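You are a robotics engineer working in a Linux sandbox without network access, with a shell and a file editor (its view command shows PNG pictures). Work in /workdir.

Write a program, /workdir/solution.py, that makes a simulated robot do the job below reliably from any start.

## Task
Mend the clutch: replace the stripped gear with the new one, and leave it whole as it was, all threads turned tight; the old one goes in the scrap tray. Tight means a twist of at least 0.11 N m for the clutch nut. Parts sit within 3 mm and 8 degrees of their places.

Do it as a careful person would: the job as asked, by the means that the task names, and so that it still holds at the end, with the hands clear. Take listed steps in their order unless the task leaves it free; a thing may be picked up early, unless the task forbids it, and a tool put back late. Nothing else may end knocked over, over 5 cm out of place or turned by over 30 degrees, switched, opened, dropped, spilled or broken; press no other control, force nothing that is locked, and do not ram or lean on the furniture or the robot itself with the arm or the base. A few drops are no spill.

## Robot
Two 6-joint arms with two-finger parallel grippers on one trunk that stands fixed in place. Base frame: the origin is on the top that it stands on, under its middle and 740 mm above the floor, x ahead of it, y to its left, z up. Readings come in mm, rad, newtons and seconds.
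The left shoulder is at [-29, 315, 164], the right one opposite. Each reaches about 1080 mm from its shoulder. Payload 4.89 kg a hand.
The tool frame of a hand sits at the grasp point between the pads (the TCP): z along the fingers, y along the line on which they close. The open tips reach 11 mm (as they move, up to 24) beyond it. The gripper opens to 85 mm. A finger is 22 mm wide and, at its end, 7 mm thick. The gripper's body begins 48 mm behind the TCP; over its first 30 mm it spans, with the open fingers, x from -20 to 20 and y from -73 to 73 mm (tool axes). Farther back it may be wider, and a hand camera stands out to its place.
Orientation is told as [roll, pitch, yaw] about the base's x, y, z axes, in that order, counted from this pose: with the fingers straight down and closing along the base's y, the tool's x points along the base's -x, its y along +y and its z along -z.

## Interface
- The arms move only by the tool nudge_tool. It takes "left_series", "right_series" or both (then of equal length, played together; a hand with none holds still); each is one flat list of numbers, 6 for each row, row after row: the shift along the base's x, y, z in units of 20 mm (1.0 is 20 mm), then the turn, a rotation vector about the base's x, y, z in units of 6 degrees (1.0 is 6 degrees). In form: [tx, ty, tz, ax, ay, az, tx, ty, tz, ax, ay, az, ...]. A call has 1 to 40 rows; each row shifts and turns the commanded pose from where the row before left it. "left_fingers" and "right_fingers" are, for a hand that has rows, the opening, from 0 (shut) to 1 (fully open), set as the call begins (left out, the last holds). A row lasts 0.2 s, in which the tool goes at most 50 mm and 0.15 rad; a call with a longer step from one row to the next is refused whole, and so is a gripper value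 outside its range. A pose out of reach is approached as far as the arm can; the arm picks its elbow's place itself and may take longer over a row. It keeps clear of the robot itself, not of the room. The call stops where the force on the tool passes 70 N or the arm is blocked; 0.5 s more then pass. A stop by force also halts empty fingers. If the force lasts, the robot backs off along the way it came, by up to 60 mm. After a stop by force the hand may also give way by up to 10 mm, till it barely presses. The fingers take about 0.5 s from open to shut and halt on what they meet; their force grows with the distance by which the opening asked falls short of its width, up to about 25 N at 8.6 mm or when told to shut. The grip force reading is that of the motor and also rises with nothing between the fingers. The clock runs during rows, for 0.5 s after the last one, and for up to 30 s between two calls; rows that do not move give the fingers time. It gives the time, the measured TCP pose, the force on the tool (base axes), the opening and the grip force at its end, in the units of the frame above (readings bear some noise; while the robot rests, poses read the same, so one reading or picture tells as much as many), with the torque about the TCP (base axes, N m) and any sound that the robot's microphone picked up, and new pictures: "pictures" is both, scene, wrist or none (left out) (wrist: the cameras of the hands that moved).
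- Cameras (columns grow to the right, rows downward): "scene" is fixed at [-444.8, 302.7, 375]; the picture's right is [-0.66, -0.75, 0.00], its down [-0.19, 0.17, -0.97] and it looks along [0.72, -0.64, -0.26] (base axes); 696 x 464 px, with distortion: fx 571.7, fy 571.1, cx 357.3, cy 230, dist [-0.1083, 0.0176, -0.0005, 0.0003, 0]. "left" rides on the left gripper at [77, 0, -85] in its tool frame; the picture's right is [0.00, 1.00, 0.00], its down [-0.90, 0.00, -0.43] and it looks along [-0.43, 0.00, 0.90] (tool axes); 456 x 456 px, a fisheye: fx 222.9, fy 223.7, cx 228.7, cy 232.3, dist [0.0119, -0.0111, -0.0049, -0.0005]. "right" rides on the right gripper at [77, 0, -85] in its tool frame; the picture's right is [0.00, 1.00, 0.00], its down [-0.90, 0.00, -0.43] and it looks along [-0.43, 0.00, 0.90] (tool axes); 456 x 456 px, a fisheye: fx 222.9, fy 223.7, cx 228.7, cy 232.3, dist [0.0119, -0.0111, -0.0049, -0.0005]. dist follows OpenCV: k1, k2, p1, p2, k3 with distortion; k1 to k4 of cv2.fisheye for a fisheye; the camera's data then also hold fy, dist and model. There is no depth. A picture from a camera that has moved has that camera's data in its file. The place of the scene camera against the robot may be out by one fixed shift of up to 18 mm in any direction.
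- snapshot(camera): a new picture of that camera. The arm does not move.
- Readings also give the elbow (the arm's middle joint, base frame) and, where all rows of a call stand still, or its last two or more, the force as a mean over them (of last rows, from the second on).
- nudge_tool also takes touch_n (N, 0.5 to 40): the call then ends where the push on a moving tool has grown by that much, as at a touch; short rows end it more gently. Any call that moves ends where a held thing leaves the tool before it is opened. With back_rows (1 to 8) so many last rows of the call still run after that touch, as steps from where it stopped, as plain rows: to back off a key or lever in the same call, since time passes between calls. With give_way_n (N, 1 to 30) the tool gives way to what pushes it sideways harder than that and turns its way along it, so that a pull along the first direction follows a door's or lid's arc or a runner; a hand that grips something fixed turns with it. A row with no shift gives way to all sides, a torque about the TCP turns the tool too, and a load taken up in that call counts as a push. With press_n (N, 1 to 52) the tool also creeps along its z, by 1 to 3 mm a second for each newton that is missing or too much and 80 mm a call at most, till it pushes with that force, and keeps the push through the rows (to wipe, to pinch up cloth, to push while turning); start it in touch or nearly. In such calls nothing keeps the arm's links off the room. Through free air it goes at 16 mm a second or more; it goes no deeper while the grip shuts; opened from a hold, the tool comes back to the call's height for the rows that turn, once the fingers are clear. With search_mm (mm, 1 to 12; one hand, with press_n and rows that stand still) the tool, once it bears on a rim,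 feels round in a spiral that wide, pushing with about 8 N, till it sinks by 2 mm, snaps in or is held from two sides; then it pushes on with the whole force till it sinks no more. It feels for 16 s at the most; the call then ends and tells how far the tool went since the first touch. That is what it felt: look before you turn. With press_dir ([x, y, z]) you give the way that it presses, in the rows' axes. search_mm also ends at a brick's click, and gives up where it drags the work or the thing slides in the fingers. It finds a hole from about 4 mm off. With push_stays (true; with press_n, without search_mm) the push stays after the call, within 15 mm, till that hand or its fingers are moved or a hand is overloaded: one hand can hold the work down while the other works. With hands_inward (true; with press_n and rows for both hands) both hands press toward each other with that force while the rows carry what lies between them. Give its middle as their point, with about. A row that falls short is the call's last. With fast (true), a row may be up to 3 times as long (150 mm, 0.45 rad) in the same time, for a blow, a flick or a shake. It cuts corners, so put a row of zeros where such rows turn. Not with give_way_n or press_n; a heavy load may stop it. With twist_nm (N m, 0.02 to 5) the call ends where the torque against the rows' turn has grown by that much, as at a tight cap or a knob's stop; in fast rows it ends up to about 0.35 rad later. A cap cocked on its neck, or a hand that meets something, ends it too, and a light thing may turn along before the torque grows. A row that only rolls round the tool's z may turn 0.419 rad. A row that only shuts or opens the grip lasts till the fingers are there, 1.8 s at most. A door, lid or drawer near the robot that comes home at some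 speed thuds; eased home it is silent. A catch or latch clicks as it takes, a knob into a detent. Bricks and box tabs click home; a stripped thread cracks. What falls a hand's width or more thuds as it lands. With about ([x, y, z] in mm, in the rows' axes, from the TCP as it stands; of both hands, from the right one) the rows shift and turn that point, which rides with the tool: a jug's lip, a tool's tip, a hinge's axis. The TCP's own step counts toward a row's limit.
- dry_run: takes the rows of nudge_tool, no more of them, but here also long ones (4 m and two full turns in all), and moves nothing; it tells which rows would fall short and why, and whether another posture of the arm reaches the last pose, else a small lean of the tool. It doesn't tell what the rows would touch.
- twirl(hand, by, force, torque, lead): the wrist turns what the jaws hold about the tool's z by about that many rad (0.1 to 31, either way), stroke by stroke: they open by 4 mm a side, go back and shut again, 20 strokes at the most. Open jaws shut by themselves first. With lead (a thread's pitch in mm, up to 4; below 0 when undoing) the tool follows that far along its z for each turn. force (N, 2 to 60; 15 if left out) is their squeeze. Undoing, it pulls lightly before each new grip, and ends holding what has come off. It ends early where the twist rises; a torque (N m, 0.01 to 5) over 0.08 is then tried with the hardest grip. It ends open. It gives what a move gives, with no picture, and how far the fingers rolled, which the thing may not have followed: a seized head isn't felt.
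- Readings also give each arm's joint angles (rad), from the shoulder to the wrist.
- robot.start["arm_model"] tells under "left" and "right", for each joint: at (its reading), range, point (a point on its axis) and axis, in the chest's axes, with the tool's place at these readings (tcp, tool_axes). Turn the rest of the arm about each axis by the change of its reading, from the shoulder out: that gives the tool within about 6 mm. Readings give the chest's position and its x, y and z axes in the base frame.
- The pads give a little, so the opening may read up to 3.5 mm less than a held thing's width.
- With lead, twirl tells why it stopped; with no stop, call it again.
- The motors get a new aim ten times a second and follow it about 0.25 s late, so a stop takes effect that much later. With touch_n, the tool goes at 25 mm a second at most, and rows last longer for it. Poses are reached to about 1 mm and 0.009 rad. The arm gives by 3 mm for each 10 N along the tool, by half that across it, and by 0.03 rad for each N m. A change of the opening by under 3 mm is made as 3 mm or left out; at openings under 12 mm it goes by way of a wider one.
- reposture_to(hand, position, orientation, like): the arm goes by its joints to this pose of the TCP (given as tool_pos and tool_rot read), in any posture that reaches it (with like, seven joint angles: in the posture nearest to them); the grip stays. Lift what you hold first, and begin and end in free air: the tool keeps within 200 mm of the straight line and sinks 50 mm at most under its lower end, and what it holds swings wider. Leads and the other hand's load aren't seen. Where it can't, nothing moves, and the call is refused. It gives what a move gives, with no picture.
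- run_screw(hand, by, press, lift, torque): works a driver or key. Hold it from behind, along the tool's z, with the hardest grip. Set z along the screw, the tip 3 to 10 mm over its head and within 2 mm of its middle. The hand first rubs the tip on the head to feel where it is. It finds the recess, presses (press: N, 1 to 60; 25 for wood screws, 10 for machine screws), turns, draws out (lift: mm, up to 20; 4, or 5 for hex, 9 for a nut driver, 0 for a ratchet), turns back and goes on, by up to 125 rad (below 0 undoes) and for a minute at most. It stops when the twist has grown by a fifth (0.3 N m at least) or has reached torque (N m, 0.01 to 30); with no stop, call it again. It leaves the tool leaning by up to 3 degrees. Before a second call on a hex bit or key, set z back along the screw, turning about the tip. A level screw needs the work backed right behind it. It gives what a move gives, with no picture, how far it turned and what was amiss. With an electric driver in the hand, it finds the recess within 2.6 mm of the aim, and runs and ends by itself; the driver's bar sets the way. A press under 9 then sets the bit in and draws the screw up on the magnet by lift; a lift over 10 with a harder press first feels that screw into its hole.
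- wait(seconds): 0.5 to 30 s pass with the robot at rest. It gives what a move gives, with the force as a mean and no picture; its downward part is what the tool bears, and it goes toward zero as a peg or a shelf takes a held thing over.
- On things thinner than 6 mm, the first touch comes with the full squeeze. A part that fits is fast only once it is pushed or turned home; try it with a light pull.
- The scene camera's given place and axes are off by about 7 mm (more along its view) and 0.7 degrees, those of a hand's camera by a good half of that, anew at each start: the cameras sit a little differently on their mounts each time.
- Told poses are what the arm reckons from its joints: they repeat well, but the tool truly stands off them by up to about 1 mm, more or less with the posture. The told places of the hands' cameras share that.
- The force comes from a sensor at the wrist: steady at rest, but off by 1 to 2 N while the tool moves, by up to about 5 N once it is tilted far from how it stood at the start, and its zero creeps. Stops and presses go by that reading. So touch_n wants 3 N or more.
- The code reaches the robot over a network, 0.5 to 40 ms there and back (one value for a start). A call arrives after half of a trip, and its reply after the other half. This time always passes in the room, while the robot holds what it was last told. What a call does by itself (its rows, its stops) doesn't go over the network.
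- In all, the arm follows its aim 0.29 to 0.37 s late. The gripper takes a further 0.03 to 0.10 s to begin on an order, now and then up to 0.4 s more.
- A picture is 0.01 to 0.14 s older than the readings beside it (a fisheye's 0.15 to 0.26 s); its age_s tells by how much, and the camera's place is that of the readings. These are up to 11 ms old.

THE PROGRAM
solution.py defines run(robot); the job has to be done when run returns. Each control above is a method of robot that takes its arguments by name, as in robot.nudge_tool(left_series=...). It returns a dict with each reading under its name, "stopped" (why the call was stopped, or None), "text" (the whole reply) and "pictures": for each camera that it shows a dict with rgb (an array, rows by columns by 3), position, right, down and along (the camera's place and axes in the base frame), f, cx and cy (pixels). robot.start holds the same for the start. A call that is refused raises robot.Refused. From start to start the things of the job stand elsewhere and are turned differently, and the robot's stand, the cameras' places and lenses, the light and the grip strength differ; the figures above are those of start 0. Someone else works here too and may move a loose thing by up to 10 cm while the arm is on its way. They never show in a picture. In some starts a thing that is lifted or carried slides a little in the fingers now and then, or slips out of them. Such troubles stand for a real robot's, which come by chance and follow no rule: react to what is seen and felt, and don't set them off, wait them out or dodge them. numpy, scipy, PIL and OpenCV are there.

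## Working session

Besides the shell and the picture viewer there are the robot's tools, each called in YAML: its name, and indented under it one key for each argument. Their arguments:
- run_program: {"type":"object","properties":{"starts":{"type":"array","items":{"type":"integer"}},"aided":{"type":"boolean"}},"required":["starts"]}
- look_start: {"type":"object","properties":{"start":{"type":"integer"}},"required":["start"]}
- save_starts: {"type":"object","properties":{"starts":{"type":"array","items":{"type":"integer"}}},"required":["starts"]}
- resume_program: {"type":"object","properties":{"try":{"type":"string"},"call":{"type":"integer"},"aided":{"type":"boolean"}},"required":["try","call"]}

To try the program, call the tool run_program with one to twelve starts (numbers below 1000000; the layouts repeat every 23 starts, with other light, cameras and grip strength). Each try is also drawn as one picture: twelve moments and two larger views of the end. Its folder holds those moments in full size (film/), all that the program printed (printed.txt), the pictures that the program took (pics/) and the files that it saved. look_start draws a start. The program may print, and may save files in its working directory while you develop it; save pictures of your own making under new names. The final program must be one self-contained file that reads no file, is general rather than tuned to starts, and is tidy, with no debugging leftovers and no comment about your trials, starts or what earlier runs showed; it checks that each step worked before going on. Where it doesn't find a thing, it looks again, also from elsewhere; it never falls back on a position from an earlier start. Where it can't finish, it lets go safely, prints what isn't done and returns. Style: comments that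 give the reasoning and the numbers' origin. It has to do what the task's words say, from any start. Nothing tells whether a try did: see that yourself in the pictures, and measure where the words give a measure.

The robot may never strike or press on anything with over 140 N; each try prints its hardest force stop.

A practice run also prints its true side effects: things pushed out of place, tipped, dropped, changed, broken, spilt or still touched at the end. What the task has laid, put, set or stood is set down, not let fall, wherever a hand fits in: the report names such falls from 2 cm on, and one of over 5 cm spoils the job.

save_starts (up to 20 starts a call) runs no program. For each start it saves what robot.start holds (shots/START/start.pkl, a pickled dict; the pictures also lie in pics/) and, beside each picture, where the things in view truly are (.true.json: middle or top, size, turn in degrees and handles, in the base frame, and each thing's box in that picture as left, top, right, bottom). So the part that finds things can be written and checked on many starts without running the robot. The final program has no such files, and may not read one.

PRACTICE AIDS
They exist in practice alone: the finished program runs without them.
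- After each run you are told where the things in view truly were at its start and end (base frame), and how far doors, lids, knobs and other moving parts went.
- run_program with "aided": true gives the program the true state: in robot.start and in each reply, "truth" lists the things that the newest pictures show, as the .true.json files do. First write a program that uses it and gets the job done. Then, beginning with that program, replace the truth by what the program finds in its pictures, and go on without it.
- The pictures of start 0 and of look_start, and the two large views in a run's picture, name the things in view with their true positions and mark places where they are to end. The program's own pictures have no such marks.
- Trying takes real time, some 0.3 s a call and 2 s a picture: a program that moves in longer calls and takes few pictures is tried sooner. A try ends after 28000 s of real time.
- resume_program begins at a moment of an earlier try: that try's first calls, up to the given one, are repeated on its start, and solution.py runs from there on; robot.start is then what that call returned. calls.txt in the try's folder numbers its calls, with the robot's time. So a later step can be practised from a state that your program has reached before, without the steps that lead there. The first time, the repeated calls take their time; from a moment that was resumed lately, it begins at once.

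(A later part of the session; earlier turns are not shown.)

```bash
cd /workdir && cat src/c_eye.py
```

```text
# ---------------------------------------------------------------------------------------------
# The things, as measured in pictures and by touch
# ---------------------------------------------------------------------------------------------

DIRECTIONS = unit_vector(np.arange(0, 360, 10)).T
SHAFT_TOP = 101.0
NUT_FREE = 97.5          # underside of the nut when it rests on the start of the thread
TRAY_FLOOR, TRAY_RIM = 4.0, 22.0
STAND_PLATE, STAND_SEAT = 6.0, 13.0
STAND_POSTS = [(45, STAND_PLATE), (12, 20)]   # radius and top of its plate and of its peg
# The unit as upright cylinders: distance from the shaft toward the motor, radius and top.
UNIT_POSTS = [(-30, 27, 60), (-10, 24, 56), (32, 22, 68), (0, 26, 70), (0, 12, 112)]


@dataclass
class Edge:
    """An upright wall from low to top, in its thing's frame, at which a colour layer changes.

    Seen from above, a wall that faces the camera ends at its foot, and any other at its top.
    Along the normal the layer falls (sign 1) or rises (-1).
    """
    layer: str
    points: np.ndarray
    normals: np.ndarray
    low: float
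    top: float
    sign: int = 1


def arc(layer, radius, low, top, sign=1, centre=0.0, span=(0, 360)):
    count = max(int(np.radians(span[1] - span[0]) * radius / 2), 24)
    normals = unit_vector(span[0] + (np.arange(count) + 0.5) / count * (span[1] - span[0])).T
    return Edge(layer, radius * normals + (centre, 0.0), normals, low, top, sign)


def side(layer, bearing, offset, span, low, top):
    along = np.arange(span[0], span[1] + 0.1, 2.0)[:, None] * unit_vector(bearing + 90)
    normals = np.tile(unit_vector(bearing), (len(along), 1))
    return Edge(layer, offset * normals + along, normals, low, top)


# The unit is found by what is fixed to it: the ends of the blue housing and of the red motor plate.
UNIT_EDGES = [arc("blue", 25.6, 0, 51, centre=-29.5, span=(80, 280)),
              arc("red", 19.5, 50.5, 53.5, centre=31.9, span=(-90, 90)),
              side("red", 90, 19.5, (-32, -18), 50.5, 53.5), side("red", -90, 19.5, (18, 32), 50.5, 53.5)]
TRAY_EDGES = [side("green", bearing, 48.5, (-40, 40), 0, TRAY_RIM) for bearing in (0, 90, 180, 270)]


@dataclass(eq=False)
class Part:
    name: str
    width: float     # where it is gripped
    radius: float
    height: float
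    tips: float      # height of the gripping fingertips over its underside
    seat: float      # height of its underside when it is in place
    edges: list
    rims: tuple = ()     # radius and height of each rim, for a part that can land other than upright
    tilts: tuple = ()    # at which it can then rest
    on_shaft: bool = True
    lost: bool = False   # it got away from the fingers, so on_shaft is only a guess
    xy: np.ndarray = None   # where it lies when it is off the shaft, if that is known
    z: float = 0.0
    regrips: int = 0

    @property
    def is_gear(self):
        return self.name.endswith("gear")

    def hull(self, tilt, bearing):
        """Points round the rims, from the part's middle, with its top tilted toward a bearing."""
        points = np.vstack([at_height(radius * DIRECTIONS, z - self.height / 2) for radius, z in self.rims])
        return Rotation.from_euler("yz", [tilt, bearing], degrees=True).apply(points)


def make_parts():
    # The first edge is the one to measure by. The plate is as grey as the mat, and teeth blur a
    # gear's outline, so these go by their dark bores.
    return (Part("clutch nut", 21.5, 11, 13, 2.5, 92, [arc("red", 10.6, 5, 13)],
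                 rims=((5.3, 0), (10.7, 5.4), (10.7, 13)), tilts=(0, 45, 90, 180)),
            Part("clutch spring", 11, 5.5, 14, 2.5, 78, [arc("yellow", 5.3, 0, 14)],
                 rims=((5.3, 0), (5.3, 14)), tilts=(0, 90)),
            Part("pressure plate", 16, 18, 13, 5.5, 65, [arc("least", 3.1, 13, 13, sign=-1)]),
            Part("stripped gear", 49, 24.5, 7, 0.5, 58, [arc("dark", 24.2, 0, 7)]),
            Part("new gear", 49, 24.5, 7, 0.0, 58, [arc("least", 3.1, 7, 7, sign=-1), arc("least", 24.8, 3, 7)],
                 on_shaft=False, z=STAND_SEAT))


# ---------------------------------------------------------------------------------------------
# Seeing
# ---------------------------------------------------------------------------------------------

TABLE_AREA = (-60.0, 340.0, -490.0, 120.0)   # from the table's rear edge to the leaflet
MAT_GRID = np.stack(np.meshgrid(np.arange(0, 331, 10.0), np.arange(-400, 1, 10.0)), -1).reshape(-1, 2)
# Hue and its allowance once the mat is made neutral; the light shifts it by about 5 degrees.
HUES = {"red": (-10, 14), "yellow": (44, 13), "green": (137, 25), "blue": (206, 20), "orange": (14, 10)}
MOUNT_SPREAD = np.array([4.0, 4.0, 8.0, 0.4, 0.4, 0.4])   # the stated errors of a hand's camera, mm and degrees
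ROBUST = {"loss": "soft_l1", "f_scale": 0.4}   # misses of over 0.4 mm, or half a pixel, count less


def at_height(xy, z):
    return np.concatenate([xy, np.broadcast_to(z, xy.shape[:-1])[..., None]], -1)


def turned(xy, yaw):
    return xy @ np.array([unit_vector(yaw), unit_vector(yaw + 90)])


@dataclass
class Trace:
    """Where the visible points of a thing's edges were found in a picture."""
    points: np.ndarray     # in the thing's frame, as are the normals
    normals: np.ndarray
    heights: np.ndarray
    rays: np.ndarray       # in the camera's axes, so that they hold when its mount is corrected
    clear: np.ndarray      # whether the layer changes there as it should
    signs: np.ndarray
    numbers: np.ndarray    # of the edges


class View:
    """A picture of the hand's camera, split into colour layers."""

    def __init__(self, picture, mount):
        self.picture = picture
        self.remount(mount)
        rgb = cv2.GaussianBlur(picture["rgb"].astype(np.float32), (0, 0), 0.7)
        # The mat serves as a grey card. The fingers fill the picture from row 260 on.
        pixels = self.project(at_height(MAT_GRID, 0.0))
        seen = pixels[self.inside(pixels) & (pixels[:, 1] < 260)].astype(int)
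        card = rgb[seen[:, 1], seen[:, 0]] if len(seen) > 30 else rgb[100:260, 100:360].reshape(-1, 3)
        rgb /= np.maximum(np.median(card, axis=0), 10.0)
        most, least = rgb.max(axis=2), rgb.min(axis=2)
        colour = (most - least) / (most + 0.15)   # the addend keeps noise in the dark from counting
        hue = cv2.cvtColor(rgb, cv2.COLOR_RGB2HSV)[..., 0]
        self.layers = {name: colour * np.clip((width - np.abs(wrap(hue - middle))) / 4, 0, 1)
                       for name, (middle, width) in HUES.items()}
        self.layers.update(least=least, dark=np.clip(0.8 - most, 0, 0.45), colour=colour)

    def remount(self, mount):
        """Correct the camera's given place by a shift and a turn, both in its own axes."""
        axes = np.array([self.picture[name] for name in ("right", "down", "along")], float)
        self.place = self.picture["position"] + mount[:3] @ axes
        self.axes = Rotation.from_rotvec(mount[3:], degrees=True).as_matrix() @ axes

    def project(self, points):
        """OpenCV's fisheye model. Its polynomial turns back past the picture's rim, at 1.3 rad."""
        lens = self.picture
        local = (points - self.place) @ self.axes.T
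        aside = np.hypot(local[..., 0], local[..., 1]) + 1e-9
        angle = np.minimum(np.arctan2(aside, local[..., 2]), 1.3)
        scale = angle * np.polyval([*lens["dist"][::-1], 1.0], angle ** 2) / aside
        return local[..., :2] * scale[..., None] * (lens["f"], lens["fy"]) + (lens["cx"], lens["cy"])

    def inside(self, pixels):
        """The lens lights a circle of about 1.1 widths across, cut off at the picture's sides."""
        size = self.picture["rgb"].shape[0]
        offset = pixels - size / 2
        return (np.abs(offset).max(axis=-1) < size / 2 - 2) & (np.linalg.norm(offset, axis=-1) < 0.52 * size)

    def sample(self, layer, points):
        pixels = self.project(points)
        return ndimage.map_coordinates(self.layers[layer], [pixels[..., 1], pixels[..., 0]], order=1)

    def pixel_size(self, xy, z):
        return np.linalg.norm(self.place - [*xy[:2], z]) / self.picture["f"]

    def hidden(self, points, discs):
        """Which points lie behind level discs, each given as (x, y, radius, z)."""
        hidden = ~self.inside(self.project(points))
        for x, y, radius, z in discs:
            share = (z - points[:, 2:]) / (self.place[2] - points[:, 2:])
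            passing = points + share * (self.place - points)
            hidden |= (share[:, 0] > 0) & (np.linalg.norm(passing[:, :2] - (x, y), axis=1) < radius + 1.5)
        return hidden

    def candidates(self, edges, z, area, yaws, count):
        """The places (x, y, yaw) at which the edges match the picture best, to about 1.5 mm."""
        step = 1.5
        half = int(max(np.linalg.norm(edge.points, axis=1).max() for edge in edges) / step) + 4
        xs, ys = (np.arange(low - half * step, high + half * step, step) for low, high in (area[:2], area[2:]))
        grid = np.stack(np.meshgrid(xs, ys, indexing="ij"), -1)
        plans = [self.sample(edge.layer, at_height(grid, z + edge.top)) for edge in edges]
        scores = np.zeros((len(yaws), *grid.shape[:2]), np.float32)
        for score, yaw in zip(scores, yaws):
            for edge, plan in zip(edges, plans):
                kernel = np.zeros((2 * half + 1,) * 2, np.float32)
                for k in (-2, -1, 1, 2):
                    cells = np.rint(turned(edge.points / step + k * edge.normals, yaw)).astype(int) + half
                    np.add.at(kernel, tuple(cells.T), -np.sign(k) * edge.sign)
                score += cv2.filter2D(plan, -1, kernel)
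        scores, grid = scores[:, half:-half, half:-half], grid[half:-half, half:-half]
        best = scores.max(axis=0)
        peaks = np.argwhere((best == ndimage.maximum_filter(best, 9)) & (best > 0))
        peaks = sorted(peaks, key=lambda peak: -best[tuple(peak)])[:count]
        return [np.array([*grid[i, j], yaws[scores[:, i, j].argmax()]]) for i, j in peaks]

    def trace(self, edges, place, z, reach, discs=()):
        """Find each point of the edges where its layer is steepest, up to reach to either side."""
        steps = np.arange(-reach - 2, reach + 2.1, 0.25)   # with 2 mm, or 8 steps, to spare at each end
        columns = []
        for number, edge in enumerate(edges):
            points, normals = turned(edge.points, place[2]) + place[:2], turned(edge.normals, place[2])
            facing = np.sum((self.place[:2] - points) * normals, axis=1) > 0
            heights = z + np.where(facing, edge.low, edge.top)
            probes = at_height(points[:, None] + steps[:, None] * normals[:, None], heights[:, None])
            profiles = edge.sign * self.sample(edge.layer, probes)
            slopes = -ndimage.gaussian_filter1d(profiles, 2.5, order=1, axis=1)
            every, best = np.arange(len(points)), slopes[:, 8:-8].argmax(axis=1) + 8
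            before, peak, after = (slopes[every, best + k] for k in (-1, 0, 1))
            # A parabola through three steps places the peak between them.
            shifts = steps[best] + 0.125 * np.clip((after - before) / (2 * peak - before - after + 1e-9), -1, 1)
            rays = (at_height(points + shifts[:, None] * normals, heights) - self.place) @ self.axes.T
            clear = profiles[every, best - 8] - profiles[every, best + 8] > 0.07   # above the grain
            visible = ~self.hidden(at_height(points, heights), discs)
            columns.append([column[visible] for column in (edge.points, edge.normals, heights, rays, clear,
                                                           every * 0 + edge.sign, every * 0 + number)])
        return Trace(*map(np.concatenate, zip(*columns)))

    def misses(self, trace, place, swell):
        """How far outside its edge each traced point lies. Blur lets bright things swell a little."""
        rays = trace.rays @ self.axes
        met = self.place[:2] + rays[:, :2] * ((trace.heights - self.place[2]) / rays[:, 2])[:, None]
        local = turned(met - place[:2], -place[2])
        return np.sum((local - trace.points) * trace.normals, axis=1) - swell * trace.signs

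    def fit(self, edges, place, z, discs=lambda place: ()):
        """Draw a place to the edges in the picture. Gives the new place and the swell."""
        values = np.append(place, 0.0)
        for reach in (5.0, 4.0, 3.0):
            trace = self.trace(edges, values[:3], z, reach + abs(values[3]), discs(values))
            if trace.clear.sum() < 8:
                break
            yaw = values[2]

            def misses(values):
                # The two weak terms hold the yaw of a round thing, and the swell of a half hidden one.
                return [*self.misses(trace, values[:3], values[3])[trace.clear],
                        0.3 * (values[2] - yaw), 0.5 * values[3]]

            values = optimize.least_squares(misses, values, xtol=1e-5, **ROBUST).x
        return values[:3], values[3]

    def match(self, edges, place, swell, z, within, discs=()):
        """The share of the edges' points that are found where they belong. No edge may be missing wholly."""
        trace = self.trace(edges, place, z, 3 * within + abs(swell), discs)
        if len(trace.points) < 0.5 * sum(len(edge.points) for edge in edges):
            return 0.0
        good = trace.clear & (np.abs(self.misses(trace, place, swell)) < within)
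        shares = [good[trace.numbers == n].mean() for n in set(trace.numbers) if np.sum(trace.numbers == n) > 10]
        return float(min(good.mean(), min(shares, default=0.0) + 0.25))

    def ring(self, layer, xy, radius, z=0.0):
        return self.sample(layer, at_height(xy[:2] + radius * DIRECTIONS, z))

    def flatten(self, points, z):
        """Where the sight lines through points meet a level plane."""
        return self.place[:2] + (points - self.place)[:, :2] * (self.place[2] - z) / (self.place[2] - points[:, 2:])

    def outline(self, layer, xy, z):
        """How far the patch of a colour at a place reaches in each direction, on a level plane."""
        grid = xy + np.stack(np.meshgrid(*[np.arange(-40, 40.1, 0.4)] * 2), -1)
        colour, least = (self.sample(name, at_height(grid, z)) for name in (layer, "least"))
        core = (colour > 0.25) & (np.linalg.norm(grid - xy, axis=-1) < 25)
        if not core.any():
            return None
        # Lit or shaded, a coloured part is much darker than the mat in its weakest channel.
        dark = least < (np.median(least[core]) + np.median(least)) / 2
        patches, _ = ndimage.label(ndimage.binary_dilation(colour > 0.25, iterations=4) & dark)
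        if not patches[core].any():
            return None
        return (grid[patches == np.bincount(patches[core])[1:].argmax() + 1] @ DIRECTIONS.T).max(axis=0)

    def far_edge(self):
        """The line x = offset + slope * y along which the mat gives way to the lighter leaflet or table."""
        xs, slopes, ys = np.arange(170, 345, 2.0), np.arange(-0.24, 0.241, 0.01), np.arange(-380, 1, 5.0)
        lines = np.stack(np.broadcast_arrays(xs[:, None, None] + slopes[:, None] * (ys - ys.mean()), ys), -1)
        near, far = (self.sample("least", at_height(lines + (aside, 0), 0.0)) for aside in (-5, 5))
        # The clip keeps short, strong edges, such as the tray's, from outweighing a long one.
        scores = np.clip(far - near, -0.2, 0.2).mean(axis=-1)
        i, j = np.unravel_index(scores.argmax(), scores.shape)
        return xs[i] - slopes[j] * ys.mean(), slopes[j]

    def plan(self, layer, z, step):
        """A layer over the whole table, as from straight above if all were at one height."""
        xs, ys = np.arange(*TABLE_AREA[:2], step), np.arange(*TABLE_AREA[2:], step)
        return self.sample(layer, at_height(np.stack(np.meshgrid(xs, ys, indexing="ij"), -1), z))

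    def patches(self, layer, z, narrowest, widest):
        """The middles of those patches of a colour whose width lies within limits in every direction."""
        labels, _ = ndimage.label(self.plan(layer, z, 1.0) > 0.25)
        for cells in ndimage.value_indices(labels, ignore_value=0).values():
            points = np.transpose(cells) + TABLE_AREA[::2]
            widths = np.ptp(points @ DIRECTIONS.T, axis=0)
            if narrowest < widths.min() and widths.max() < widest:
                yield points.mean(axis=0)

    def room(self, points):
        """Each point's distance from anything but bare mat, which is plain and of the grey card's shade."""
        step = 2.0
        least, colour = (self.plan(layer, 0.0, step) for layer in ("least", "colour"))
        busy = ((colour > 0.25) | (least < 0.45) | (least > 1.45)
                | (ndimage.gaussian_gradient_magnitude(least, 1.5) > 0.025))
        cells = (points - TABLE_AREA[::2]) / step
        return step * ndimage.map_coordinates(ndimage.distance_transform_edt(~busy), cells.T, order=0)


class Eye:
    """Finds the things in views, and knows how the camera truly sits on the hand."""

    def __init__(self):
        self.mount = np.zeros(6)
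        self.calibrated = False
        self.far_edge = None
        self.sightings = []

    def view(self, picture):
        return View(picture, self.mount)

    def before_leaflet(self, xy, z=0.0):
        """How far points lie before the leaflet. It leans back by 36 degrees, and is taken to have no ends."""
        offset, slope = self.far_edge
        return offset + slope * xy[..., 1] + 0.72 * z - xy[..., 0]

    def find(self, view, edges, z, yaws, near=None, rough=False,
             discs=lambda place: (), allowed=lambda place: True):
        """Places (x, y, yaw) that look like a thing, the best first: within 25 mm of near, or anywhere."""
        area = TABLE_AREA if near is None else (near[0] - 25, near[0] + 25, near[1] - 25, near[1] + 25)
        size = max(np.linalg.norm(edge.points, axis=1).max() for edge in edges)
        # Until the mount is known, sizes in the picture may be off by a twelfth.
        slack = size * (0.08 if rough or not self.calibrated else 0.04)
        finds = []
        for start in list(filter(allowed, view.candidates(edges, z, area, yaws, 60)))[:6]:
            place, swell = view.fit(edges, start, z, discs)
            pixel = view.pixel_size(place, z + edges[0].top)
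            share = view.match(edges, place, swell, z, max(1.2 * pixel, 0.7 * slack), discs(place))
            if share > 0.65 and abs(swell) < pixel + slack and allowed(place):
                finds.append((share, place))
            if share > 0.9 and finds and self.before_leaflet(place) > 0:
                break
        return [place for _, place in sorted(finds, key=lambda find: -min(find[0], 0.9))]

    @staticmethod
    def stack_discs(unit, stack):
        """What stands on the shaft and may hide the unit's edges."""
        discs = [(*unit[:2], 18.0, 58.0)]
        for part in stack:
            discs += [(*unit[:2], part.radius, part.seat + share * part.height) for share in (0.0, 0.7, 1.4)]
        return discs

    def find_unit(self, view, stack, near=None):
        places = self.find(view, UNIT_EDGES, 0.0, np.arange(-180, 180, 8.0), near,
                           discs=lambda place: self.stack_discs(place, stack))
        return next(iter(places), None)

    def find_tray(self, view):
        return next(iter(self.find(view, TRAY_EDGES, 0.0, np.arange(0, 90, 6.0), rough=True)), None)

    @staticmethod
    def on_stand(view, xy):
        return np.mean(view.ring("orange", xy, 30.0, STAND_PLATE) > 0.3) > 0.4

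    @staticmethod
    def like_plate(view, xy, z):
        """Any dark spot looks like the plate's bore, but only the bore has a plain hub and a rim all round."""
        bore = np.percentile(view.ring("least", xy, 5.8, z + 13), 10) - view.ring("least", xy, 1.0, z + 13).min()
        across = [view.ring("least", xy, radius, z + 3) for radius in range(16, 21)]
        rim = np.percentile(np.abs(np.diff(across, axis=0)).sum(axis=0), 25)
        grey = np.mean(view.ring("colour", xy, 14, z + 3) < 0.25) > 0.8
        # These limits are half of the contrasts that the plate keeps when it is seen from afar.
        return grey and bore > 0.08 and rim > 0.03 and bore * rim > 0.008

    def confirmed(self, view, part, xy):
        """The leaflet shows all the parts as well, but higher up, so two sight lines disagree on a print."""
        self.sightings.append((part, view.place, xy))
        return any(other is part and distance(camera, view.place) > 70 and distance(place, xy) < 3.5
                   for other, camera, place in self.sightings)

    def find_part(self, view, part, near=None, allowed=lambda place: True):
        def plausible(place):
            return allowed(place) and (part.name != "pressure plate" or self.like_plate(view, place, part.z))

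        places = []
        for place in self.find(view, part.edges, part.z, [0.0], near, allowed=plausible):
            exact = view.fit(part.edges[:1], place, part.z)[0]
            places.append((exact if distance(exact, place) < 3 else place)[:2])
        if part.tilts and near is None:
            # Tipped over, it is not round from above. Shade and a slanting view change its size by up to 40 percent.
            sizes = 0.6 * min(part.height, part.width), 1.4 * np.hypot(part.height, part.width)
            places += filter(allowed, view.patches(part.edges[0].layer, part.z + part.height / 2, *sizes))
        for xy in places:
            expected = near is not None and distance(xy, near) < 6
            if self.before_leaflet(xy) > 0 or expected or self.on_stand(view, xy) or self.confirmed(view, part, xy):
                return xy
        return None

    @staticmethod
    def posture(views, part):
        """The place, tilt and bearing in which a part best gives its outlines in views from several sides."""
        level = part.z + part.height / 2
        outlines = [(view, view.outline(part.edges[0].layer, part.xy, level)) for view in views]
        outlines = [pair for pair in outlines if pair[1] is not None]
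        if len(outlines) < 2:
            return None

        def misses(values, tilt):
            x, y, bearing, swell = values
            hull = part.hull(tilt, bearing)
            hull += (x, y, part.z - hull[:, 2].min())
            return np.concatenate([(view.flatten(hull, level) @ DIRECTIONS.T).max(axis=0) + swell - outline
                                   for view, outline in outlines] + [[2 * swell]])

        fits = [(optimize.least_squares(misses, [*part.xy, bearing, 0.0], args=(tilt,), x_scale=[1, 1, 10, 1],
                                        max_nfev=15, **ROBUST), tilt)
                for tilt in part.tilts for bearing in range(0, 360, 60 if tilt % 180 else 360)]
        fit, tilt = min(fits, key=lambda pair: pair[0].cost * (1.3 if pair[1] else 1.0))   # in doubt, upright
        return (fit.x[:2], tilt, fit.x[2]) if np.mean(np.abs(fit.fun)) < 0.7 else None   # within a pixel

    def held_shift(self, view, part, underside, yaw):
        """How far a held part seems to lie ahead of its place, or None if it is not seen there.

        The camera looks at it aslant, so a slide along the fingers shows as such a shift too.
        """
        edge = part.edges[0]
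        if edge.sign > 0:   # the pads hide the flanks of an outline
            free = np.abs(edge.normals[:, 1]) < 0.8
            edge = replace(edge, points=edge.points[free], normals=edge.normals[free])
        place, swell = view.fit([edge], np.append(underside[:2], yaw), underside[2])
        # In the shade of the fingers, a part's colour fades up to 3 mm inside its outline.
        if not -3.3 < swell < 2.0 or view.match([edge], place, swell, underside[2], 1.5) < 0.5:
            return None
        return float((place[:2] - underside[:2]) @ unit_vector(yaw))

    def calibrate(self, views, places, stack):
        """Find the mount with which views from all sides agree on the unit, and tell its place."""
        values = np.array([*self.mount, *places[-1], 0.0])

        def misses(values, traces):
            for view in views:
                view.remount(values[:6])
            seen = [view.misses(trace, values[6:9], values[9])[trace.clear] for view, trace in zip(views, traces)]
            return np.concatenate([values[:6] / MOUNT_SPREAD, *seen])

        for reach in (6.0, 3.0, 2.0):
            traces = [view.trace(UNIT_EDGES, place, 0.0, reach, self.stack_discs(place, stack))
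                      for view, place in zip(views, places)]
            values = optimize.least_squares(misses, values, args=(traces,), x_scale="jac", **ROBUST).x
            misses(values, traces)
            places = [values[6:9]] * len(views)
        unit, discs = places[0], self.stack_discs(places[0], stack)
        if min(view.match(UNIT_EDGES, unit, values[9], 0.0, 1.0, discs) for view in views) < 0.65:
            return None
        self.mount, self.calibrated = values[:6], True
        return unit
```

```bash
cd /workdir && head -c 29000 src/d_job.py
```

```text
# ---------------------------------------------------------------------------------------------
# The job
# ---------------------------------------------------------------------------------------------

ATTEMPTS = 8
SPARE = 14.0           # the fingers open by this much more than a part is wide: 7 mm a side
# From the first of these the camera has the whole mat in view; the others see behind things.
SURVEY_POSES = [(200, -180, CLEAR_Z, 0, 0), (150, -180, CLEAR_Z, -90, 0), (170, -300, 300, -180, 0),
                (220, -80, 220, 0, 0), (230, -300, 220, 0, 0), (120, -200, 220, 0, 0), (110, -180, 220, -200, 0)]
PITCHES = (0.0, -8.0, 8.0, -16.0, 16.0, -24.0, 24.0)   # leaning, the hand reaches places beside the robot
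MOST_LEAN = 70.0       # with the fingertips on the mat, the gripper's body is then 10 mm over it
ROBOT_POSTS = [(0.0, 0.0, 60.0, 100.0), (60.0, -420.0, 100.0, 100.0)]   # the mast and the right arm's base
# The unit lies loose, and turns on the mat under 0.0054 N m for each newton that bears on it. Shut
# fingertips that press on the nut hold it still, and slip at about 0.0047 N m for each newton:
# with this press at 0.23 N m, which is twice the twist asked for and does the thread no harm.
NUT_PRESS = 48.0
TIGHT = 0.16           # N m; the 0.11 asked for, and the noise of the reading under that press
FREE_TURNS = 6.3       # the thread has a pitch of 1 mm, and takes the nut for 5.5 mm


def yaws_near(yaw, spacing=20):
    """All usable yaws, the nearest to the given one first."""
    return sorted(np.arange(YAW_MIN, YAW_MAX + 1, spacing), key=lambda other: abs(other - yaw))


class Job:
    def __init__(self, robot):
        self.robot = robot
        self.hand = Hand(robot)
        self.eye = Eye()
        self.nut, self.spring, self.plate, self.old_gear, self.new_gear = self.parts = make_parts()
        self.unit = None       # x and y of the shaft, and the bearing of the motor from it
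        self.home = None       # the same, for where the unit belongs
        self.tray = None       # x, y and yaw
        self.stand = []        # the new gear's stand, as upright cylinders
        self.overview = None
        self.carried = None    # the part that should be in the hand
        self.held = None       # the middle of its underside, in the tool frame
        self.nut_top = None    # TCP height at which the shut fingers touch the tight nut
        self.turns = 0.0       # how far the nut is undone

    # ----- knowing where things are -----

    def view(self):
        return self.eye.view(self.hand.picture())

    def stack(self):
        return [part for part in self.parts if part.on_shaft]

    def look_at(self, xy, yaws, z=TRAVEL_Z, back=40.0):
        """View a place from close by. With the hand 40 mm beyond it, a held part does not hide it."""
        poses = [[*(xy[:2] + beyond * unit_vector(yaw)), height, yaw, 0.0]
                 for height in (z, z + 70) for yaw in yaws for beyond in (back, back - 40, back + 40)]
        self.hand.travel(poses)
        return self.view()

    def survey(self, *finders):
        """Look from above, and from elsewhere if need be, until each finder has found its thing."""
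        for pose in SURVEY_POSES:
            way = self.hand.way_to(pose)
            if way is None:
                continue
            self.hand.go(*way)
            view = self.view()
            if pose == SURVEY_POSES[0] or self.overview is None:
                self.overview, self.eye.far_edge = view, view.far_edge()
            finders = [finder for finder in finders if not finder(view)]
            if not finders:
                return True
        return False

    def spot_unit(self, view, near=None):
        found = self.eye.find_unit(view, self.stack(), near)
        if found is None:
            return False
        # The work itself shifts the unit by a few millimetres between looks; more is someone else's doing.
        if self.home is None or distance(found, self.unit) > 25:
            self.home = found.copy()
        self.unit = found
        return True

    def spot_tray(self, view):
        found = self.eye.find_tray(view)
        self.tray = self.tray if found is None else found
        return found is not None

    def in_tray(self, xy, margin=0.0):
        return self.tray is not None and np.abs(turned(xy - self.tray[:2], -self.tray[2])).max() < 46 - margin

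    def spot_part(self, view, part, near=None):
        posts = np.array(ROBOT_POSTS + self.unit_posts() + self.part_posts(but=part))

        def free(place):
            return (np.all(np.linalg.norm(posts[:, :2] - place[:2], axis=1) > posts[:, 2])
                    and not view.hidden(at_height(place[None, :2], part.z + part.height), posts)[0])

        found = self.eye.find_part(view, part, near, free)
        if found is None:
            return False
        on_stand = part is self.new_gear and self.eye.on_stand(view, found)
        z = STAND_SEAT if on_stand else TRAY_FLOOR if self.in_tray(found) else 0.0
        # At another height than was thought, the same sight line meets it elsewhere.
        part.xy = found + (view.place[:2] - found) * (z - part.z) / (view.place[2] - part.z - part.height)
        part.z = z
        if on_stand:
            self.stand = [(*part.xy, radius, top) for radius, top in STAND_POSTS]
        return True

    def find_things(self, *parts):
        finders = [lambda view, part=part: self.unit is not None and self.spot_part(view, part) for part in parts]
        if not self.survey(self.spot_unit, self.spot_tray, *finders):
            names = [part.name for part in parts] + ["drive unit", "scrap tray"]
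            raise Trouble("one of these is not to be found: " + ", ".join(names))

    def look_at_unit(self, yaws):
        """Measure the unit from close by, until two looks agree: someone may just be moving it."""
        for _ in range(ATTEMPTS):
            before = self.unit
            view = self.look_at(before, yaws)
            if not self.spot_unit(view, before):
                self.find_things()
            elif distance(self.unit, before) < 4:
                return view
        raise Trouble("the drive unit cannot be measured")

    def calibrate(self):
        """The camera sits up to a centimetre off its given place. Views from all sides tell how."""
        views, places = [], []
        for yaw, z, back in ((60, 220, 40), (-30, TRAVEL_Z, 40), (-30, TRAVEL_Z, -20), (-120, 220, 80),
                             (-120, TRAVEL_Z, 40), (-210, TRAVEL_Z, 40), (-210, TRAVEL_Z, -20)):
            view = self.look_at(self.unit, yaws_near(yaw)[:5], z, back)
            place = self.eye.find_unit(view, self.stack(), self.unit)
            if place is not None:
                views.append(view)
                places.append(place)
        unit = self.eye.calibrate(views, places, self.stack()) if len(views) >= 5 else None
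        if unit is None:
            raise Retry("the views of the drive unit do not agree")
        self.unit, self.home = unit, unit.copy()
        self.find_things(self.new_gear)

    def unit_posts(self, place=None):
        place = self.unit if place is None else place
        return [(*(place[:2] + along * unit_vector(place[2])), radius, top) for along, radius, top in UNIT_POSTS]

    def part_posts(self, but=None):
        return [(*part.xy, part.radius, part.z + part.height)
                for part in self.parts if part.xy is not None and part is not but]

    def other_posts(self, but=None):
        """What stands on the mat besides the unit, as upright cylinders (x, y, radius, top)."""
        rim = np.vstack([edge.points for edge in TRAY_EDGES])[::4]
        posts = [(*point, 3.0, TRAY_RIM) for point in turned(rim, self.tray[2]) + self.tray[:2]]
        return posts + self.stand + self.part_posts(but)

    def clearance(self, pose, opening, posts):
        """Least gap, up to 5 mm, between the hand or wrist and the leaflet or upright cylinders."""
        wrist = wrist_line(pose)
        # A far lean brings the wrist down. It has to stay over the table, and left of the mat,
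        # where other things stand that are not measured, about as high as with upright fingers.
        if np.any(wrist[:, 2] < np.where(wrist[:, 1] > -20, 200, 85)):
            return 0.0
        points = np.vstack([hand_points(opening) @ attitude(*pose[3:]).T + pose[:3], *(wrist[:, None] + WRIST_BALL)])
        # A part that lies on the leaflet's line shows that the leaflet is farther back there. Its
        # place is known to 10 mm only, so from 10 mm behind to 10 mm before it count as 0 to 5.
        farther = max(15 - self.eye.before_leaflet(pose), 0.0)
        gap = min(5.0, 2.5 + (self.eye.before_leaflet(points, points[:, 2]).min() + farther) / 4)
        for x, y, radius, top in posts:
            low = points[points[:, 2] < top + gap]
            gap = np.maximum(np.hypot(low[:, 0] - x, low[:, 1] - y) - radius, low[:, 2] - top).min(initial=gap)
        return gap

    # ----- poses for gripping -----

    def grip_pose(self, part, xy, z, yaw, pitch=0.0):
        """The pose in which the fingers hold a part whose underside is at z."""
        dip = 11 * abs(np.sin(np.radians(pitch)))   # a leaning finger's corner is lower than its middle
        tips = max(z + part.tips, 1.5) + dip
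        return np.array([*([*xy[:2], tips] - tip_reach(part.width) * attitude(yaw, pitch)[:, 2]), yaw, pitch])

    def shaft_yaws(self, part):
        """Yaws for work on the shaft. Fingers round a gear have to keep away from the pinion."""
        if not part.is_gear:
            return yaws_near(self.hand.pose[3])
        yaws = [wrap(self.unit[2] + half + off, YAW_MIN) for off in (0, 15, -15, 30, -30) for half in (0, 180)]
        return [yaw for yaw in yaws if yaw <= YAW_MAX]

    def table_poses(self, part, xy, z, pitches):
        """Grip poses for a part off the unit: upright ones with room to spare and little turning first."""
        posts = np.array(self.unit_posts() + self.other_posts(but=part))
        for pitch in pitches:
            poses = [self.grip_pose(part, xy, z, yaw, pitch) for yaw in yaws_near(self.hand.pose[3], 15)]
            gaps = [self.clearance(pose, part.width + SPARE, posts) for pose in poses]
            yield from (poses[i] for i in np.argsort(np.negative(gaps), kind="stable") if gaps[i] > 0)

    # ----- taking parts -----

    def close_on(self, part, pose):
        """Sink round a part with open fingers and grip it. Tells the force reading with empty fingers."""
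        hand = self.hand
        if hand.feel_down(pose[2], step=4.0):
            raise Retry(f"the fingers met something on their way to the {part.name}")
        empty = hand.weigh()
        # 9 mm short of the width is the full squeeze. Should the part slip out, the 6 mm shaft stays free.
        hand.fingers(max(part.width - 9, 7.5))
        if abs(hand.width - part.width) > 2:
            part.lost = True
            raise Retry(f"the fingers did not find the {part.name}")
        hand.held_width = hand.width
        return empty

    def in_hand(self, xy, z):
        """A gripped part's point in the tool frame. Closing fingers centre the part between them."""
        return self.hand.axes.T @ (np.array([*xy[:2], z]) - self.hand.position) * (1, 0, 1)

    def note_grip(self, part, underside):
        self.held = underside
        self.carried, part.on_shaft, part.xy = part, False, None

    def take_from_shaft(self, part):
        hand = self.hand
        z = NUT_FREE if part is self.nut else part.seat
        self.look_at_unit(self.shaft_yaws(part))
        pose = hand.first_way(self.grip_pose(part, self.unit, z, yaw) for yaw in self.shaft_yaws(part))[-1]
        hand.go(raised(pose, TRAVEL_Z - pose[2]), raised(pose, 20), opening=part.width + SPARE)
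        empty = self.close_on(part, pose)
        # The parts weigh next to nothing and the unit 4.5 N, so a short lift tells if it hangs on.
        hand.go(raised(pose, 3), step=2.0)
        if hand.weigh() - empty > 2.5:
            hand.go(pose, step=2.0)
            if part is self.nut:
                self.turns -= 1.0
            raise Retry(f"the {part.name} still holds on to the shaft")
        self.note_grip(part, self.in_hand(self.unit, z + 3))
        hand.rise(hand.aim[2] + SHAFT_TOP + 4 - z, step=5.0)   # slowly: the bore has little play

    def measure_from_aside(self, part, blind_yaw):
        for turn in (180, 90, -90):
            view = self.look_at(part.xy, yaws_near(wrap(blind_yaw + turn, YAW_MIN)), back=-30.0)
            if self.spot_part(view, part, part.xy):
                return

    def take_from_table(self, part):
        """Hover 45 mm over a part, where the camera sees it between the fingers, measure it and grip it."""
        hand, hidden = self.hand, False
        for _ in range(ATTEMPTS):
            hovers = (raised(pose, 45) for pose in self.table_poses(part, part.xy, part.z, PITCHES))
            hover = hand.travel(hovers, lambda pose: [raised(pose, -45)], opening=part.width + SPARE)
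            before = part.xy
            if not (hidden or self.spot_part(self.view(), part, before)):
                self.find_things(part)
                # If it is still there, the mast or the unit was in the camera's way.
                hidden = distance(part.xy, before) < 10
                if hidden:
                    self.measure_from_aside(part, hover[3])
            elif distance(part.xy, before) < 4:
                pose = self.grip_pose(part, part.xy, part.z, *hover[3:])
                hand.go(raised(pose, 25))
                self.close_on(part, pose)
                self.note_grip(part, self.in_hand(part.xy, part.z))
                hand.rise(hand.aim[2] + 15, step=5.0)
                return
        raise Trouble(f"the {part.name} cannot be measured")

    def locate(self, part):
        """Look for a part that got away. If it is nowhere on the mat, a grip has to tell if it is on the shaft."""
        if part.lost:
            part.xy, part.z = None, 0.0
            part.on_shaft = not self.survey(lambda view: self.spot_part(view, part))
            part.lost = False

    def fetch(self, part):
        self.locate(part)
        if part.on_shaft:
            self.take_from_shaft(part)
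            return
        if part.tilts:
            self.stand_up(part)
        self.take_from_table(part)

    # ----- putting parts down -----

    def held_pose(self, xy, z, yaw, pitch=0.0):
        """The pose that brings the held part's underside to the given place."""
        return np.array([*([*xy[:2], z] - attitude(yaw, pitch) @ self.held), yaw, pitch])

    def release(self, part, room):
        # Opened a little at first, the pads guide a part that has crept up between them.
        self.hand.fingers(self.hand.width + 3.5)
        self.hand.fingers(part.width + room)
        self.carried = None

    def way_down(self, xy, z, poses):
        hovers = (self.held_pose(xy, z + 25, *pose[3:]) for pose in poses)
        return self.hand.first_way(hovers, lambda pose: [raised(pose, -27)])

    def set_down(self, part, xy, z, way, room=10.0):
        hand, hover = self.hand, way[-1]
        hand.go(*way)
        # A part that has slid in the fingers touches a little sooner, or the fingertips touch first.
        if hand.feel_down(hover[2] - 15, step=3.0) or not hand.feel_down(hover[2] - 32 - part.tips):
            raise Retry(f"the {part.name} did not meet the surface where it should")
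        self.release(part, room)
        part.xy, part.z = np.array(xy[:2]), z
        hand.go(raised(hand.pose, 45), step=15.0)

    def free_spots(self, part):
        """Bare places on the mat, near the unit but with room for the hand, the best first."""
        posts = np.array(ROBOT_POSTS + self.unit_posts() + self.other_posts(but=part))
        gaps = (np.linalg.norm(MAT_GRID[:, None] - posts[:, :2], axis=2) - posts[:, 2]).min(axis=1)
        from_leaflet = self.eye.before_leaflet(MAT_GRID)
        good = (gaps > part.radius + 20) & (self.overview.room(MAT_GRID) > part.radius + 6) & (from_leaflet > 55)
        good &= np.linalg.norm(MAT_GRID - self.tray[:2], axis=1) > 70   # half the tray's diagonal
        # To turn freely, the hand needs this much room from things, leaflet, mast and right arm.
        from_mast, from_arm = (np.linalg.norm(MAT_GRID - post[:2], axis=1) for post in ROBOT_POSTS)
        lacks = [part.radius + 50 - gaps, 70 - from_leaflet, 175 - from_mast, 220 - from_arm]
        cost = np.linalg.norm(MAT_GRID - self.unit[:2], axis=1) + 3 * np.maximum(lacks, 0).sum(axis=0)
        return MAT_GRID[good][np.argsort(cost[good])]

    def lay_aside(self, part, pitches=()):
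        pitches = pitches or [min(PITCHES, key=lambda other: abs(other - self.hand.pose[4]))]
        for pitch, xy in product(pitches, self.free_spots(part)[::3]):
            # The place has to suit the hand as it leans now, and upright fingers later on.
            try:
                way = self.way_down(xy, 0.0, islice(self.table_poses(part, xy, 0.0, [pitch]), 6))
                self.hand.first_way(raised(pose, -3) for pose in islice(self.table_poses(part, xy, 0.0, [0.0]), 4))
            except Retry:
                continue
            self.set_down(part, xy, 0.0, way)
            return
        raise Trouble(f"there is no room for the {part.name}")

    def scrap(self, part):
        for _ in range(ATTEMPTS):
            before = self.tray
            if not self.spot_tray(self.look_at(before, yaws_near(self.hand.pose[3]), back=70.0)):
                self.find_things()
            if distance(self.tray, before) < 6:
                break
        poses = self.table_poses(part, self.tray[:2], TRAY_FLOOR, [0.0])
        self.set_down(part, self.tray, TRAY_FLOOR, self.way_down(self.tray, TRAY_FLOOR, poses), room=7.0)

    def check_grip(self, part, view):
        """Have a part taken anew if it has slid in the fingers by more than the chamfers can catch."""
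        hand = self.hand
        shift = self.eye.held_shift(view, part, hand.position + hand.axes @ self.held, hand.pose[3])
        # Past the third time the fault is more likely the picture's, and touch has to tell.
        if (shift is None or abs(shift) > 2.3) and part.regrips < 3:
            part.regrips += 1
            raise Retry(f"the {part.name} has slid in the fingers")

    def slide_down(self, part, level, seat):
        """Lower a held part from just over the shaft, and tell whether it is felt to land on its seat.

        The level is the height of the TCP less that of the part's underside.
        """
        hand = self.hand
        touched = hand.feel_down(level + SHAFT_TOP - 7)
        if touched and hand.position[2] > level + SHAFT_TOP - 2.8:
            # It stands on the chamfers: a light press lets it slide to the middle.
            hand.play(STILL * 5, press_n=6.0, give_way_n=1.0)
            if hand.position[2] > level + SHAFT_TOP - 2.5:
                return False
        if part is not self.nut:
            hand.feel_down(level + seat + 4, step=2.0)
            touched = hand.feel_down(level + seat - 6)
        # A gear on the pinion's teeth would be 7 mm too high; a slide in the fingers makes up to 3.
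        return touched and hand.position[2] < level + seat + 4.5

    def mount(self, part):
        """Thread the held part onto the shaft and leave it on its seat."""
        hand = self.hand
        if abs(hand.pose[4]) > 3:   # only upright fingers can follow the shaft
            self.lay_aside(part)
            self.take_from_table(part)
        seat = NUT_FREE if part is self.nut else part.seat
        for attempt in range(3):
            self.check_grip(part, self.look_at_unit(self.shaft_yaws(part)))
            # Each new attempt turns a gear by half a tooth, so that it meshes with the pinion.
            yaws = np.array(self.shaft_yaws(part)) - 3.5 * attempt
            hovers = (self.held_pose(self.unit, SHAFT_TOP + 5, yaw) for yaw in yaws)
            hover = hand.first_way(hovers, lambda pose: [raised(pose, seat - SHAFT_TOP - 5)])[-1]
            hand.go(raised(hover, TRAVEL_Z - hover[2]))
            hand.settle(hover)
            if self.slide_down(part, hover[2] - SHAFT_TOP - 5, seat):
                self.release(part, 10.0)
                part.on_shaft = True
                hand.rise(TRAVEL_Z, step=15.0)
                return
            hand.rise(TRAVEL_Z, step=5.0)
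        raise Retry(f"the {part.name} did not go down the shaft")

    def take_off(self, part):
        """Bring a part from the shaft to the mat, or the stripped gear to the tray."""
        self.locate(part)
        if part is self.nut and part.on_shaft:
            self.run_nut(FREE_TURNS)
        if part.on_shaft or part is self.old_gear and not self.in_tray(part.xy, part.radius - 3):
            self.fetch(part)
            (self.scrap if part is self.old_gear else self.lay_aside)(part)

    def put_on(self, part):
        self.fetch(part)
        self.mount(part)

    # ----- a part that has tipped over -----

    def posture(self, part):
        """Look at a part from all sides. Tells by how much it is tilted, and toward which bearing."""
        for attempt in range(3):
            yaws = sorted(np.array([40, -80, -200]) + 20 * attempt, key=lambda yaw: abs(yaw - self.hand.pose[3]))
            views = [self.look_at(part.xy, yaws_near(yaw), back=-30.0) for yaw in yaws]
            foot = at_height(part.xy[None], 0.0)
            found = self.eye.posture([view for view in views if not view.hidden(foot, self.unit_posts())[0]], part)
            if found:
                part.xy = found[0]
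                return found[1:]
            self.find_things(part)
        return 0, 0.0   # hemmed in, it shows no clean outline; the look before the grip has to tell

    def stand_up(self, part):
        for _ in range(ATTEMPTS):
            tilt, bearing = self.posture(part)
            if tilt == 0:
                return
            self.tip_back(part, tilt, bearing)
        raise Trouble(f"the {part.name} does not stay upright")

    def tip_back(self, part, tilt, bearing):
        """Grip a part across its axis, lean the hand over by up to 80 degrees, and set it down again.

        From the last few degrees it settles by itself. Upside down, it takes two such turns.
        """
        hand = self.hand
        posts = self.unit_posts() + self.other_posts(but=part)
        yaws = yaws_near(hand.pose[3]) if tilt == 180 else [wrap(bearing + 180, YAW_MIN)]
        grips = [(yaw, pitch, min(tilt, MOST_LEAN - pitch)) for pitch in (-8.0, 0.0) for yaw in yaws]
        # Where none of these can be had, the part is first carried to an open place as it lies.
        grips += [(wrap(bearing + half + off, YAW_MIN), pitch, 0.0)
                  for pitch in PITCHES[:3] for off in (0, 20, -20) for half in (0, 180)]
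        for (yaw, pitch, lean), room in product(grips, (SPARE, SPARE / 2)):
            # Before and after the turn, the lower corner of the 22 mm fingers is to be 1 mm over the mat.
            angles = np.radians([pitch, pitch + lean])
            heights = np.array([-part.hull(now, 0.0)[:, 2].min() for now in (tilt, tilt - lean)]) + (0.0, lean / 40)
            over_tips = heights - 1 - 11 * np.abs(np.sin(angles))
            across, depth = np.linalg.pinv(np.c_[np.sin(angles), np.cos(angles)]) @ over_tips
            middle = np.array([across, 0.0, tip_reach(part.width) - depth])
            pose = np.array([*([*part.xy, part.z + heights[0]] - attitude(yaw, pitch) @ middle), yaw, pitch])
            fits = yaw <= YAW_MAX and self.clearance(pose, part.width + room, posts) > 0
            way = fits and hand.way_to(raised(pose, 25), [pose])
            if way:
                hand.go(*way, opening=part.width + room)
                self.close_on(part, pose)
                self.note_grip(part, middle - heights[1] * attitude(yaw, pitch + lean)[2])
                # Where the wrist has no room for the whole turn, a part still rights itself from 30 degrees.
                self.lay_aside(part, [pitch + share * lean for share in (1.0, 0.9, 0.8)])
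                return
        raise Trouble(f"the {part.name} lies where the fingers cannot stand it up")

    # ----- the nut -----

    def free_yaws(self, xy):
        """The longest run of yaws through which the hand can turn the nut at a place."""
        # A press of 48 N sets the aim 15 mm under the height at which the fingers meet the nut.
        usable = [yaw for yaw in yaws_near(YAW_MIN) if self.hand.way_to([*xy[:2], 112.0, yaw, 0.0])]
        run = max(np.split(usable, np.flatnonzero(np.diff(usable) > 20) + 1), key=len)
        if len(run) < 6:
            raise Retry("the hand has no room to turn the nut")
        return run[0] + 5, run[-1] - 5

    def touch_nut(self, yaw):
        """Set the shut fingers on top of the nut and tell the height of the TCP."""
        hand = self.hand
        self.look_at_unit(yaws_near(yaw))
        over = np.array([*self.unit[:2], 140.0, yaw, 0.0])
        hand.travel([raised(over, TRAVEL_Z - over[2])], opening=0)
        hand.settle(over, within=0.7)
        if not hand.feel_down(124.0):   # the tight nut's top is at 105, and the tips reach 24 beyond the TCP
            self.nut.lost = True
            raise Retry("the nut is not under the fingers")
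        return hand.position[2]

    def press_on_nut(self):
        hand = self.hand
        hand.play(STILL * 4, press_n=NUT_PRESS, push_stays=True)
        # The arm gives sideways by 1.5 mm for each 10 N; yielding that much leaves a straight push.
        hand.play([[*(0.15 * hand.force[:2]), 0, 0, 0, 0]] + STILL * 2, press_n=NUT_PRESS, push_stays=True)

    def twist_nut(self, degrees, count):
        """Turn the pressing fingertips on in small steps, and tell the mean twist against them."""
        twists = []
        for _ in range(count):
            self.hand.play(roll_rows(degrees, 3.0), press_n=NUT_PRESS, push_stays=True)
            twists.append(-np.sign(degrees) * self.hand.twist)
        return np.mean(twists)

    def loosen_nut(self):
        hand = self.hand
        top = self.touch_nut(self.free_yaws(self.unit)[0])
        self.nut_top = top - self.turns
        self.press_on_nut()
        hand.play(roll_rows(50.0, 10.0), press_n=NUT_PRESS, push_stays=True)
        if self.twist_nut(5.0, 2) > 0.12:   # half of the twist at which the tips slip on a fast nut
            raise Retry("the nut does not come loose")
        self.turns += 60 / 360
        hand.rise(TRAVEL_Z)

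    def run_nut(self, turns):
        """Run the loose nut, stroke by stroke, until it is undone by so many turns."""
        if abs(turns - self.turns) < 0.05:
            return
        hand = self.hand
        low, high = self.free_yaws(self.unit)
        start, way = (low, 1) if turns > self.turns else (high, -1)
        self.look_at_unit(yaws_near(start))
        hand.travel([[*self.unit[:2], TRAVEL_Z, start, 0.0]], opening=self.nut.width + 12)
        while way * (turns - self.turns) > 0.05:
            if abs(start - hand.pose[3]) > 10:
                hand.play(roll_rows(start - hand.pose[3]))
            # The pads take the knurled rim, which rises by 1 mm with each turn.
            hand.go([*self.unit[:2], 121.0 + min(self.turns, 5.5), start, 0.0], step=10.0)
            hand.fingers(0)
            if abs(hand.width - self.nut.width) > 3:
                self.nut.lost = True
                raise Retry("the fingers did not find the nut")
            # The light press keeps the unit from turning along, and the nut on its thread.
            sweep = way * min(high - low, 360 * abs(turns - self.turns))
            hand.play(STILL * 2 + roll_rows(sweep), press_n=7.0)
            self.turns += sweep / 360
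            self.unit = np.append(hand.position[:2], self.unit[2])
            hand.fingers(self.nut.width + 12)
        hand.rise(TRAVEL_Z)

    def tighten_nut(self):
        """Run the nut down to near its seat, by its height, and turn it home under the fingertips."""
        hand, nut = self.hand, self.nut
        self.locate(nut)
        if not nut.on_shaft:   # it has missed the shaft after all
            self.turns = FREE_TURNS
            self.put_on(nut)
        for _ in range(ATTEMPTS):
            # Gripped strokes would spin the whole unit once the nut seats, so they stop a turn short.
            if self.turns > 1.3:
                self.run_nut(0.9)
            low, high = self.free_yaws(self.unit)
            self.turns = self.touch_nut(high) - self.nut_top
            if self.turns <= 1.3:
                self.press_on_nut()
                while hand.pose[3] > low + 35:
                    hand.play(roll_rows(low + 25 - hand.pose[3], 10.0),
                              press_n=NUT_PRESS, push_stays=True, twist_nm=0.12)
                    if self.twist_nut(-5.0, 4) > TIGHT:
                        hand.rise(TRAVEL_Z)
                        return
           
```

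```bash
cd /workdir && tail -c +29001 src/d_job.py
```

```text
     self.turns = 0.0
            hand.rise(TRAVEL_Z)
        raise Trouble("the nut does not get tight")

    # ----- the unit as a whole -----

    def carry_unit(self, goal):
        """Lift the unit by its tight nut, just clear of the mat, and set it down at the goal."""
        hand = self.hand
        move = np.array([*(goal - self.unit)[:2], 0.0, wrap(goal[2] - self.unit[2]), 0.0])
        yaws = [yaw for yaw in yaws_near(hand.pose[3], 30) if YAW_MIN <= yaw + move[3] <= YAW_MAX]
        hovers = (raised(self.grip_pose(self.nut, self.unit, self.nut.seat, yaw, pitch), 25)
                  for pitch in PITCHES for yaw in yaws)
        # At the very edge of its reach the arm stops short, so it has to reach a little past the goal.
        hover = hand.travel(hovers, lambda pose: [raised(pose, -27), raised(pose + 1.25 * move, -30)],
                            opening=self.nut.width + SPARE)
        pose = raised(hover, -25)
        self.close_on(self.nut, pose)
        try:
            hand.go(raised(pose, 7), step=4.0)
            for share in (1.0, 0.5, 0.0):   # it is let go only where the mat is felt to take its weight
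                hand.go(raised(pose + share * move, 7), step=4.0)
                if hand.feel_down(pose[2] - 5):
                    break
        finally:   # should it slip out, the move ends there
            self.unit = self.unit + [*(hand.position - pose[:3])[:2], hand.pose[3] - pose[3]]
        hand.fingers(self.nut.width + SPARE)
        hand.rise(TRAVEL_Z, step=15.0)
        self.look_at_unit(yaws_near(hand.pose[3]))
        if distance(self.unit, goal) > 10:
            raise Retry("the drive unit did not get to its place")

    def workable(self, xy, margin):
        """Whether upright fingers get down to the gear all round a place, whichever way they face."""
        return all(self.hand.way_to([*(xy + margin * unit_vector(bearing)), 78.0, yaw, 0.0])
                   for bearing, yaw in ((0, 60), (90, -30), (180, -120), (270, -210)))

    def make_room(self):
        """Close behind the mast or beside the right arm, the arm cannot stand upright over the unit."""
        self.look_at_unit(yaws_near(self.hand.pose[3]))
        if self.workable(self.unit[:2], 8.0):
            return
        others = np.array(self.other_posts() + ROBOT_POSTS)
        for reach in (25, 40, 60, 80, 110):
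            for bearing in range(0, 360, 30):
                shift = np.append(reach * unit_vector(bearing), 0.0)
                posts = np.vstack([self.unit_posts(self.unit + share * shift) for share in (0.5, 1.0)])
                gaps = np.linalg.norm(posts[:, None, :2] - others[:, :2], axis=2) - posts[:, 2:3] - others[:, 2]
                goal = self.unit + shift
                if gaps.min() > 0 and goal[0] > 0 and self.workable(goal[:2], 16.0):
                    self.carry_unit(goal)
                    return
        raise Trouble("the hand has no room to work on the drive unit")

    def put_unit_back(self):
        """Carry it back if it is off by more than about 40 percent of the 5 cm and 30 degrees allowed."""
        self.look_at_unit(yaws_near(self.hand.pose[3]))
        if distance(self.unit, self.home) > 18 or abs(wrap(self.unit[2] - self.home[2])) > 14:
            self.carry_unit(self.home)

    # ----- the whole -----

    def check_scrap(self):
        self.hand.fingers(85)
        self.find_things(self.old_gear)
        if not self.in_tray(self.old_gear.xy, self.old_gear.radius - 3):
            self.take_off(self.old_gear)
            raise Retry("the stripped gear was not in the tray")

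    def recover(self):
        """Get the hand empty and free, and find out anew where the unit and the tray are."""
        hand, part = self.hand, self.carried
        if part and hand.held_width:
            hand.rise(TRAVEL_Z, step=5.0)
            self.lay_aside(part)
        else:
            if part:   # it has slipped out, and may have slid back down the shaft
                self.carried, part.lost, part.on_shaft = None, True, True
            hand.fingers(hand.width + 10)
            hand.rise(TRAVEL_Z, step=15.0)
        self.find_things()

    def persist(self, step, *arguments):
        for attempt in range(ATTEMPTS):
            try:
                if attempt:
                    self.recover()
                return step(*arguments)
            except Retry as why:
                print(f"{why}; trying again")
        raise Trouble("trying again did not help")

    def let_go(self):
        hand = self.hand
        if self.carried and hand.held_width:
            try:
                hand.rise(TRAVEL_Z, step=5.0)
                self.lay_aside(self.carried)
            except Trouble:
                hand.feel_down(20.0, step=3.0)
        hand.fingers(hand.width + 10)
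        hand.rise(CLEAR_Z, step=15.0)

    def begin(self):
        self.hand.rise(CLEAR_Z)
        self.find_things(self.new_gear)

    def steps(self):
        return [("move the right arm aside", park_right_arm, self.robot), ("find the things", self.begin),
                ("check the camera", self.calibrate), ("make room", self.make_room),
                ("loosen the nut", self.loosen_nut),
                *((f"take off the {part.name}", self.take_off, part)
                  for part in (self.nut, self.spring, self.plate, self.old_gear)),
                *((f"put on the {part.name}", self.put_on, part)
                  for part in (self.new_gear, self.plate, self.spring, self.nut)),
                ("tighten the nut", self.tighten_nut), ("put the unit back", self.put_unit_back),
                ("see that the stripped gear is in the tray", self.check_scrap)]


def run(robot):
    job = Job(robot)
    steps = job.steps()
    try:
        while steps:
            job.persist(*steps[0][1:])
            steps.pop(0)
        print("The clutch is mended.")
    except Exception as why:   # whatever went wrong, the hand must not stay gripping or pressing
        print(f"Stopped: {why}. Not done: {'; '.join(step[0] for step in steps)}.")
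        try:
            job.let_go()
        except (Trouble, robot.Refused) as why:
            print(f"The hand could not get clear: {why}.")
```

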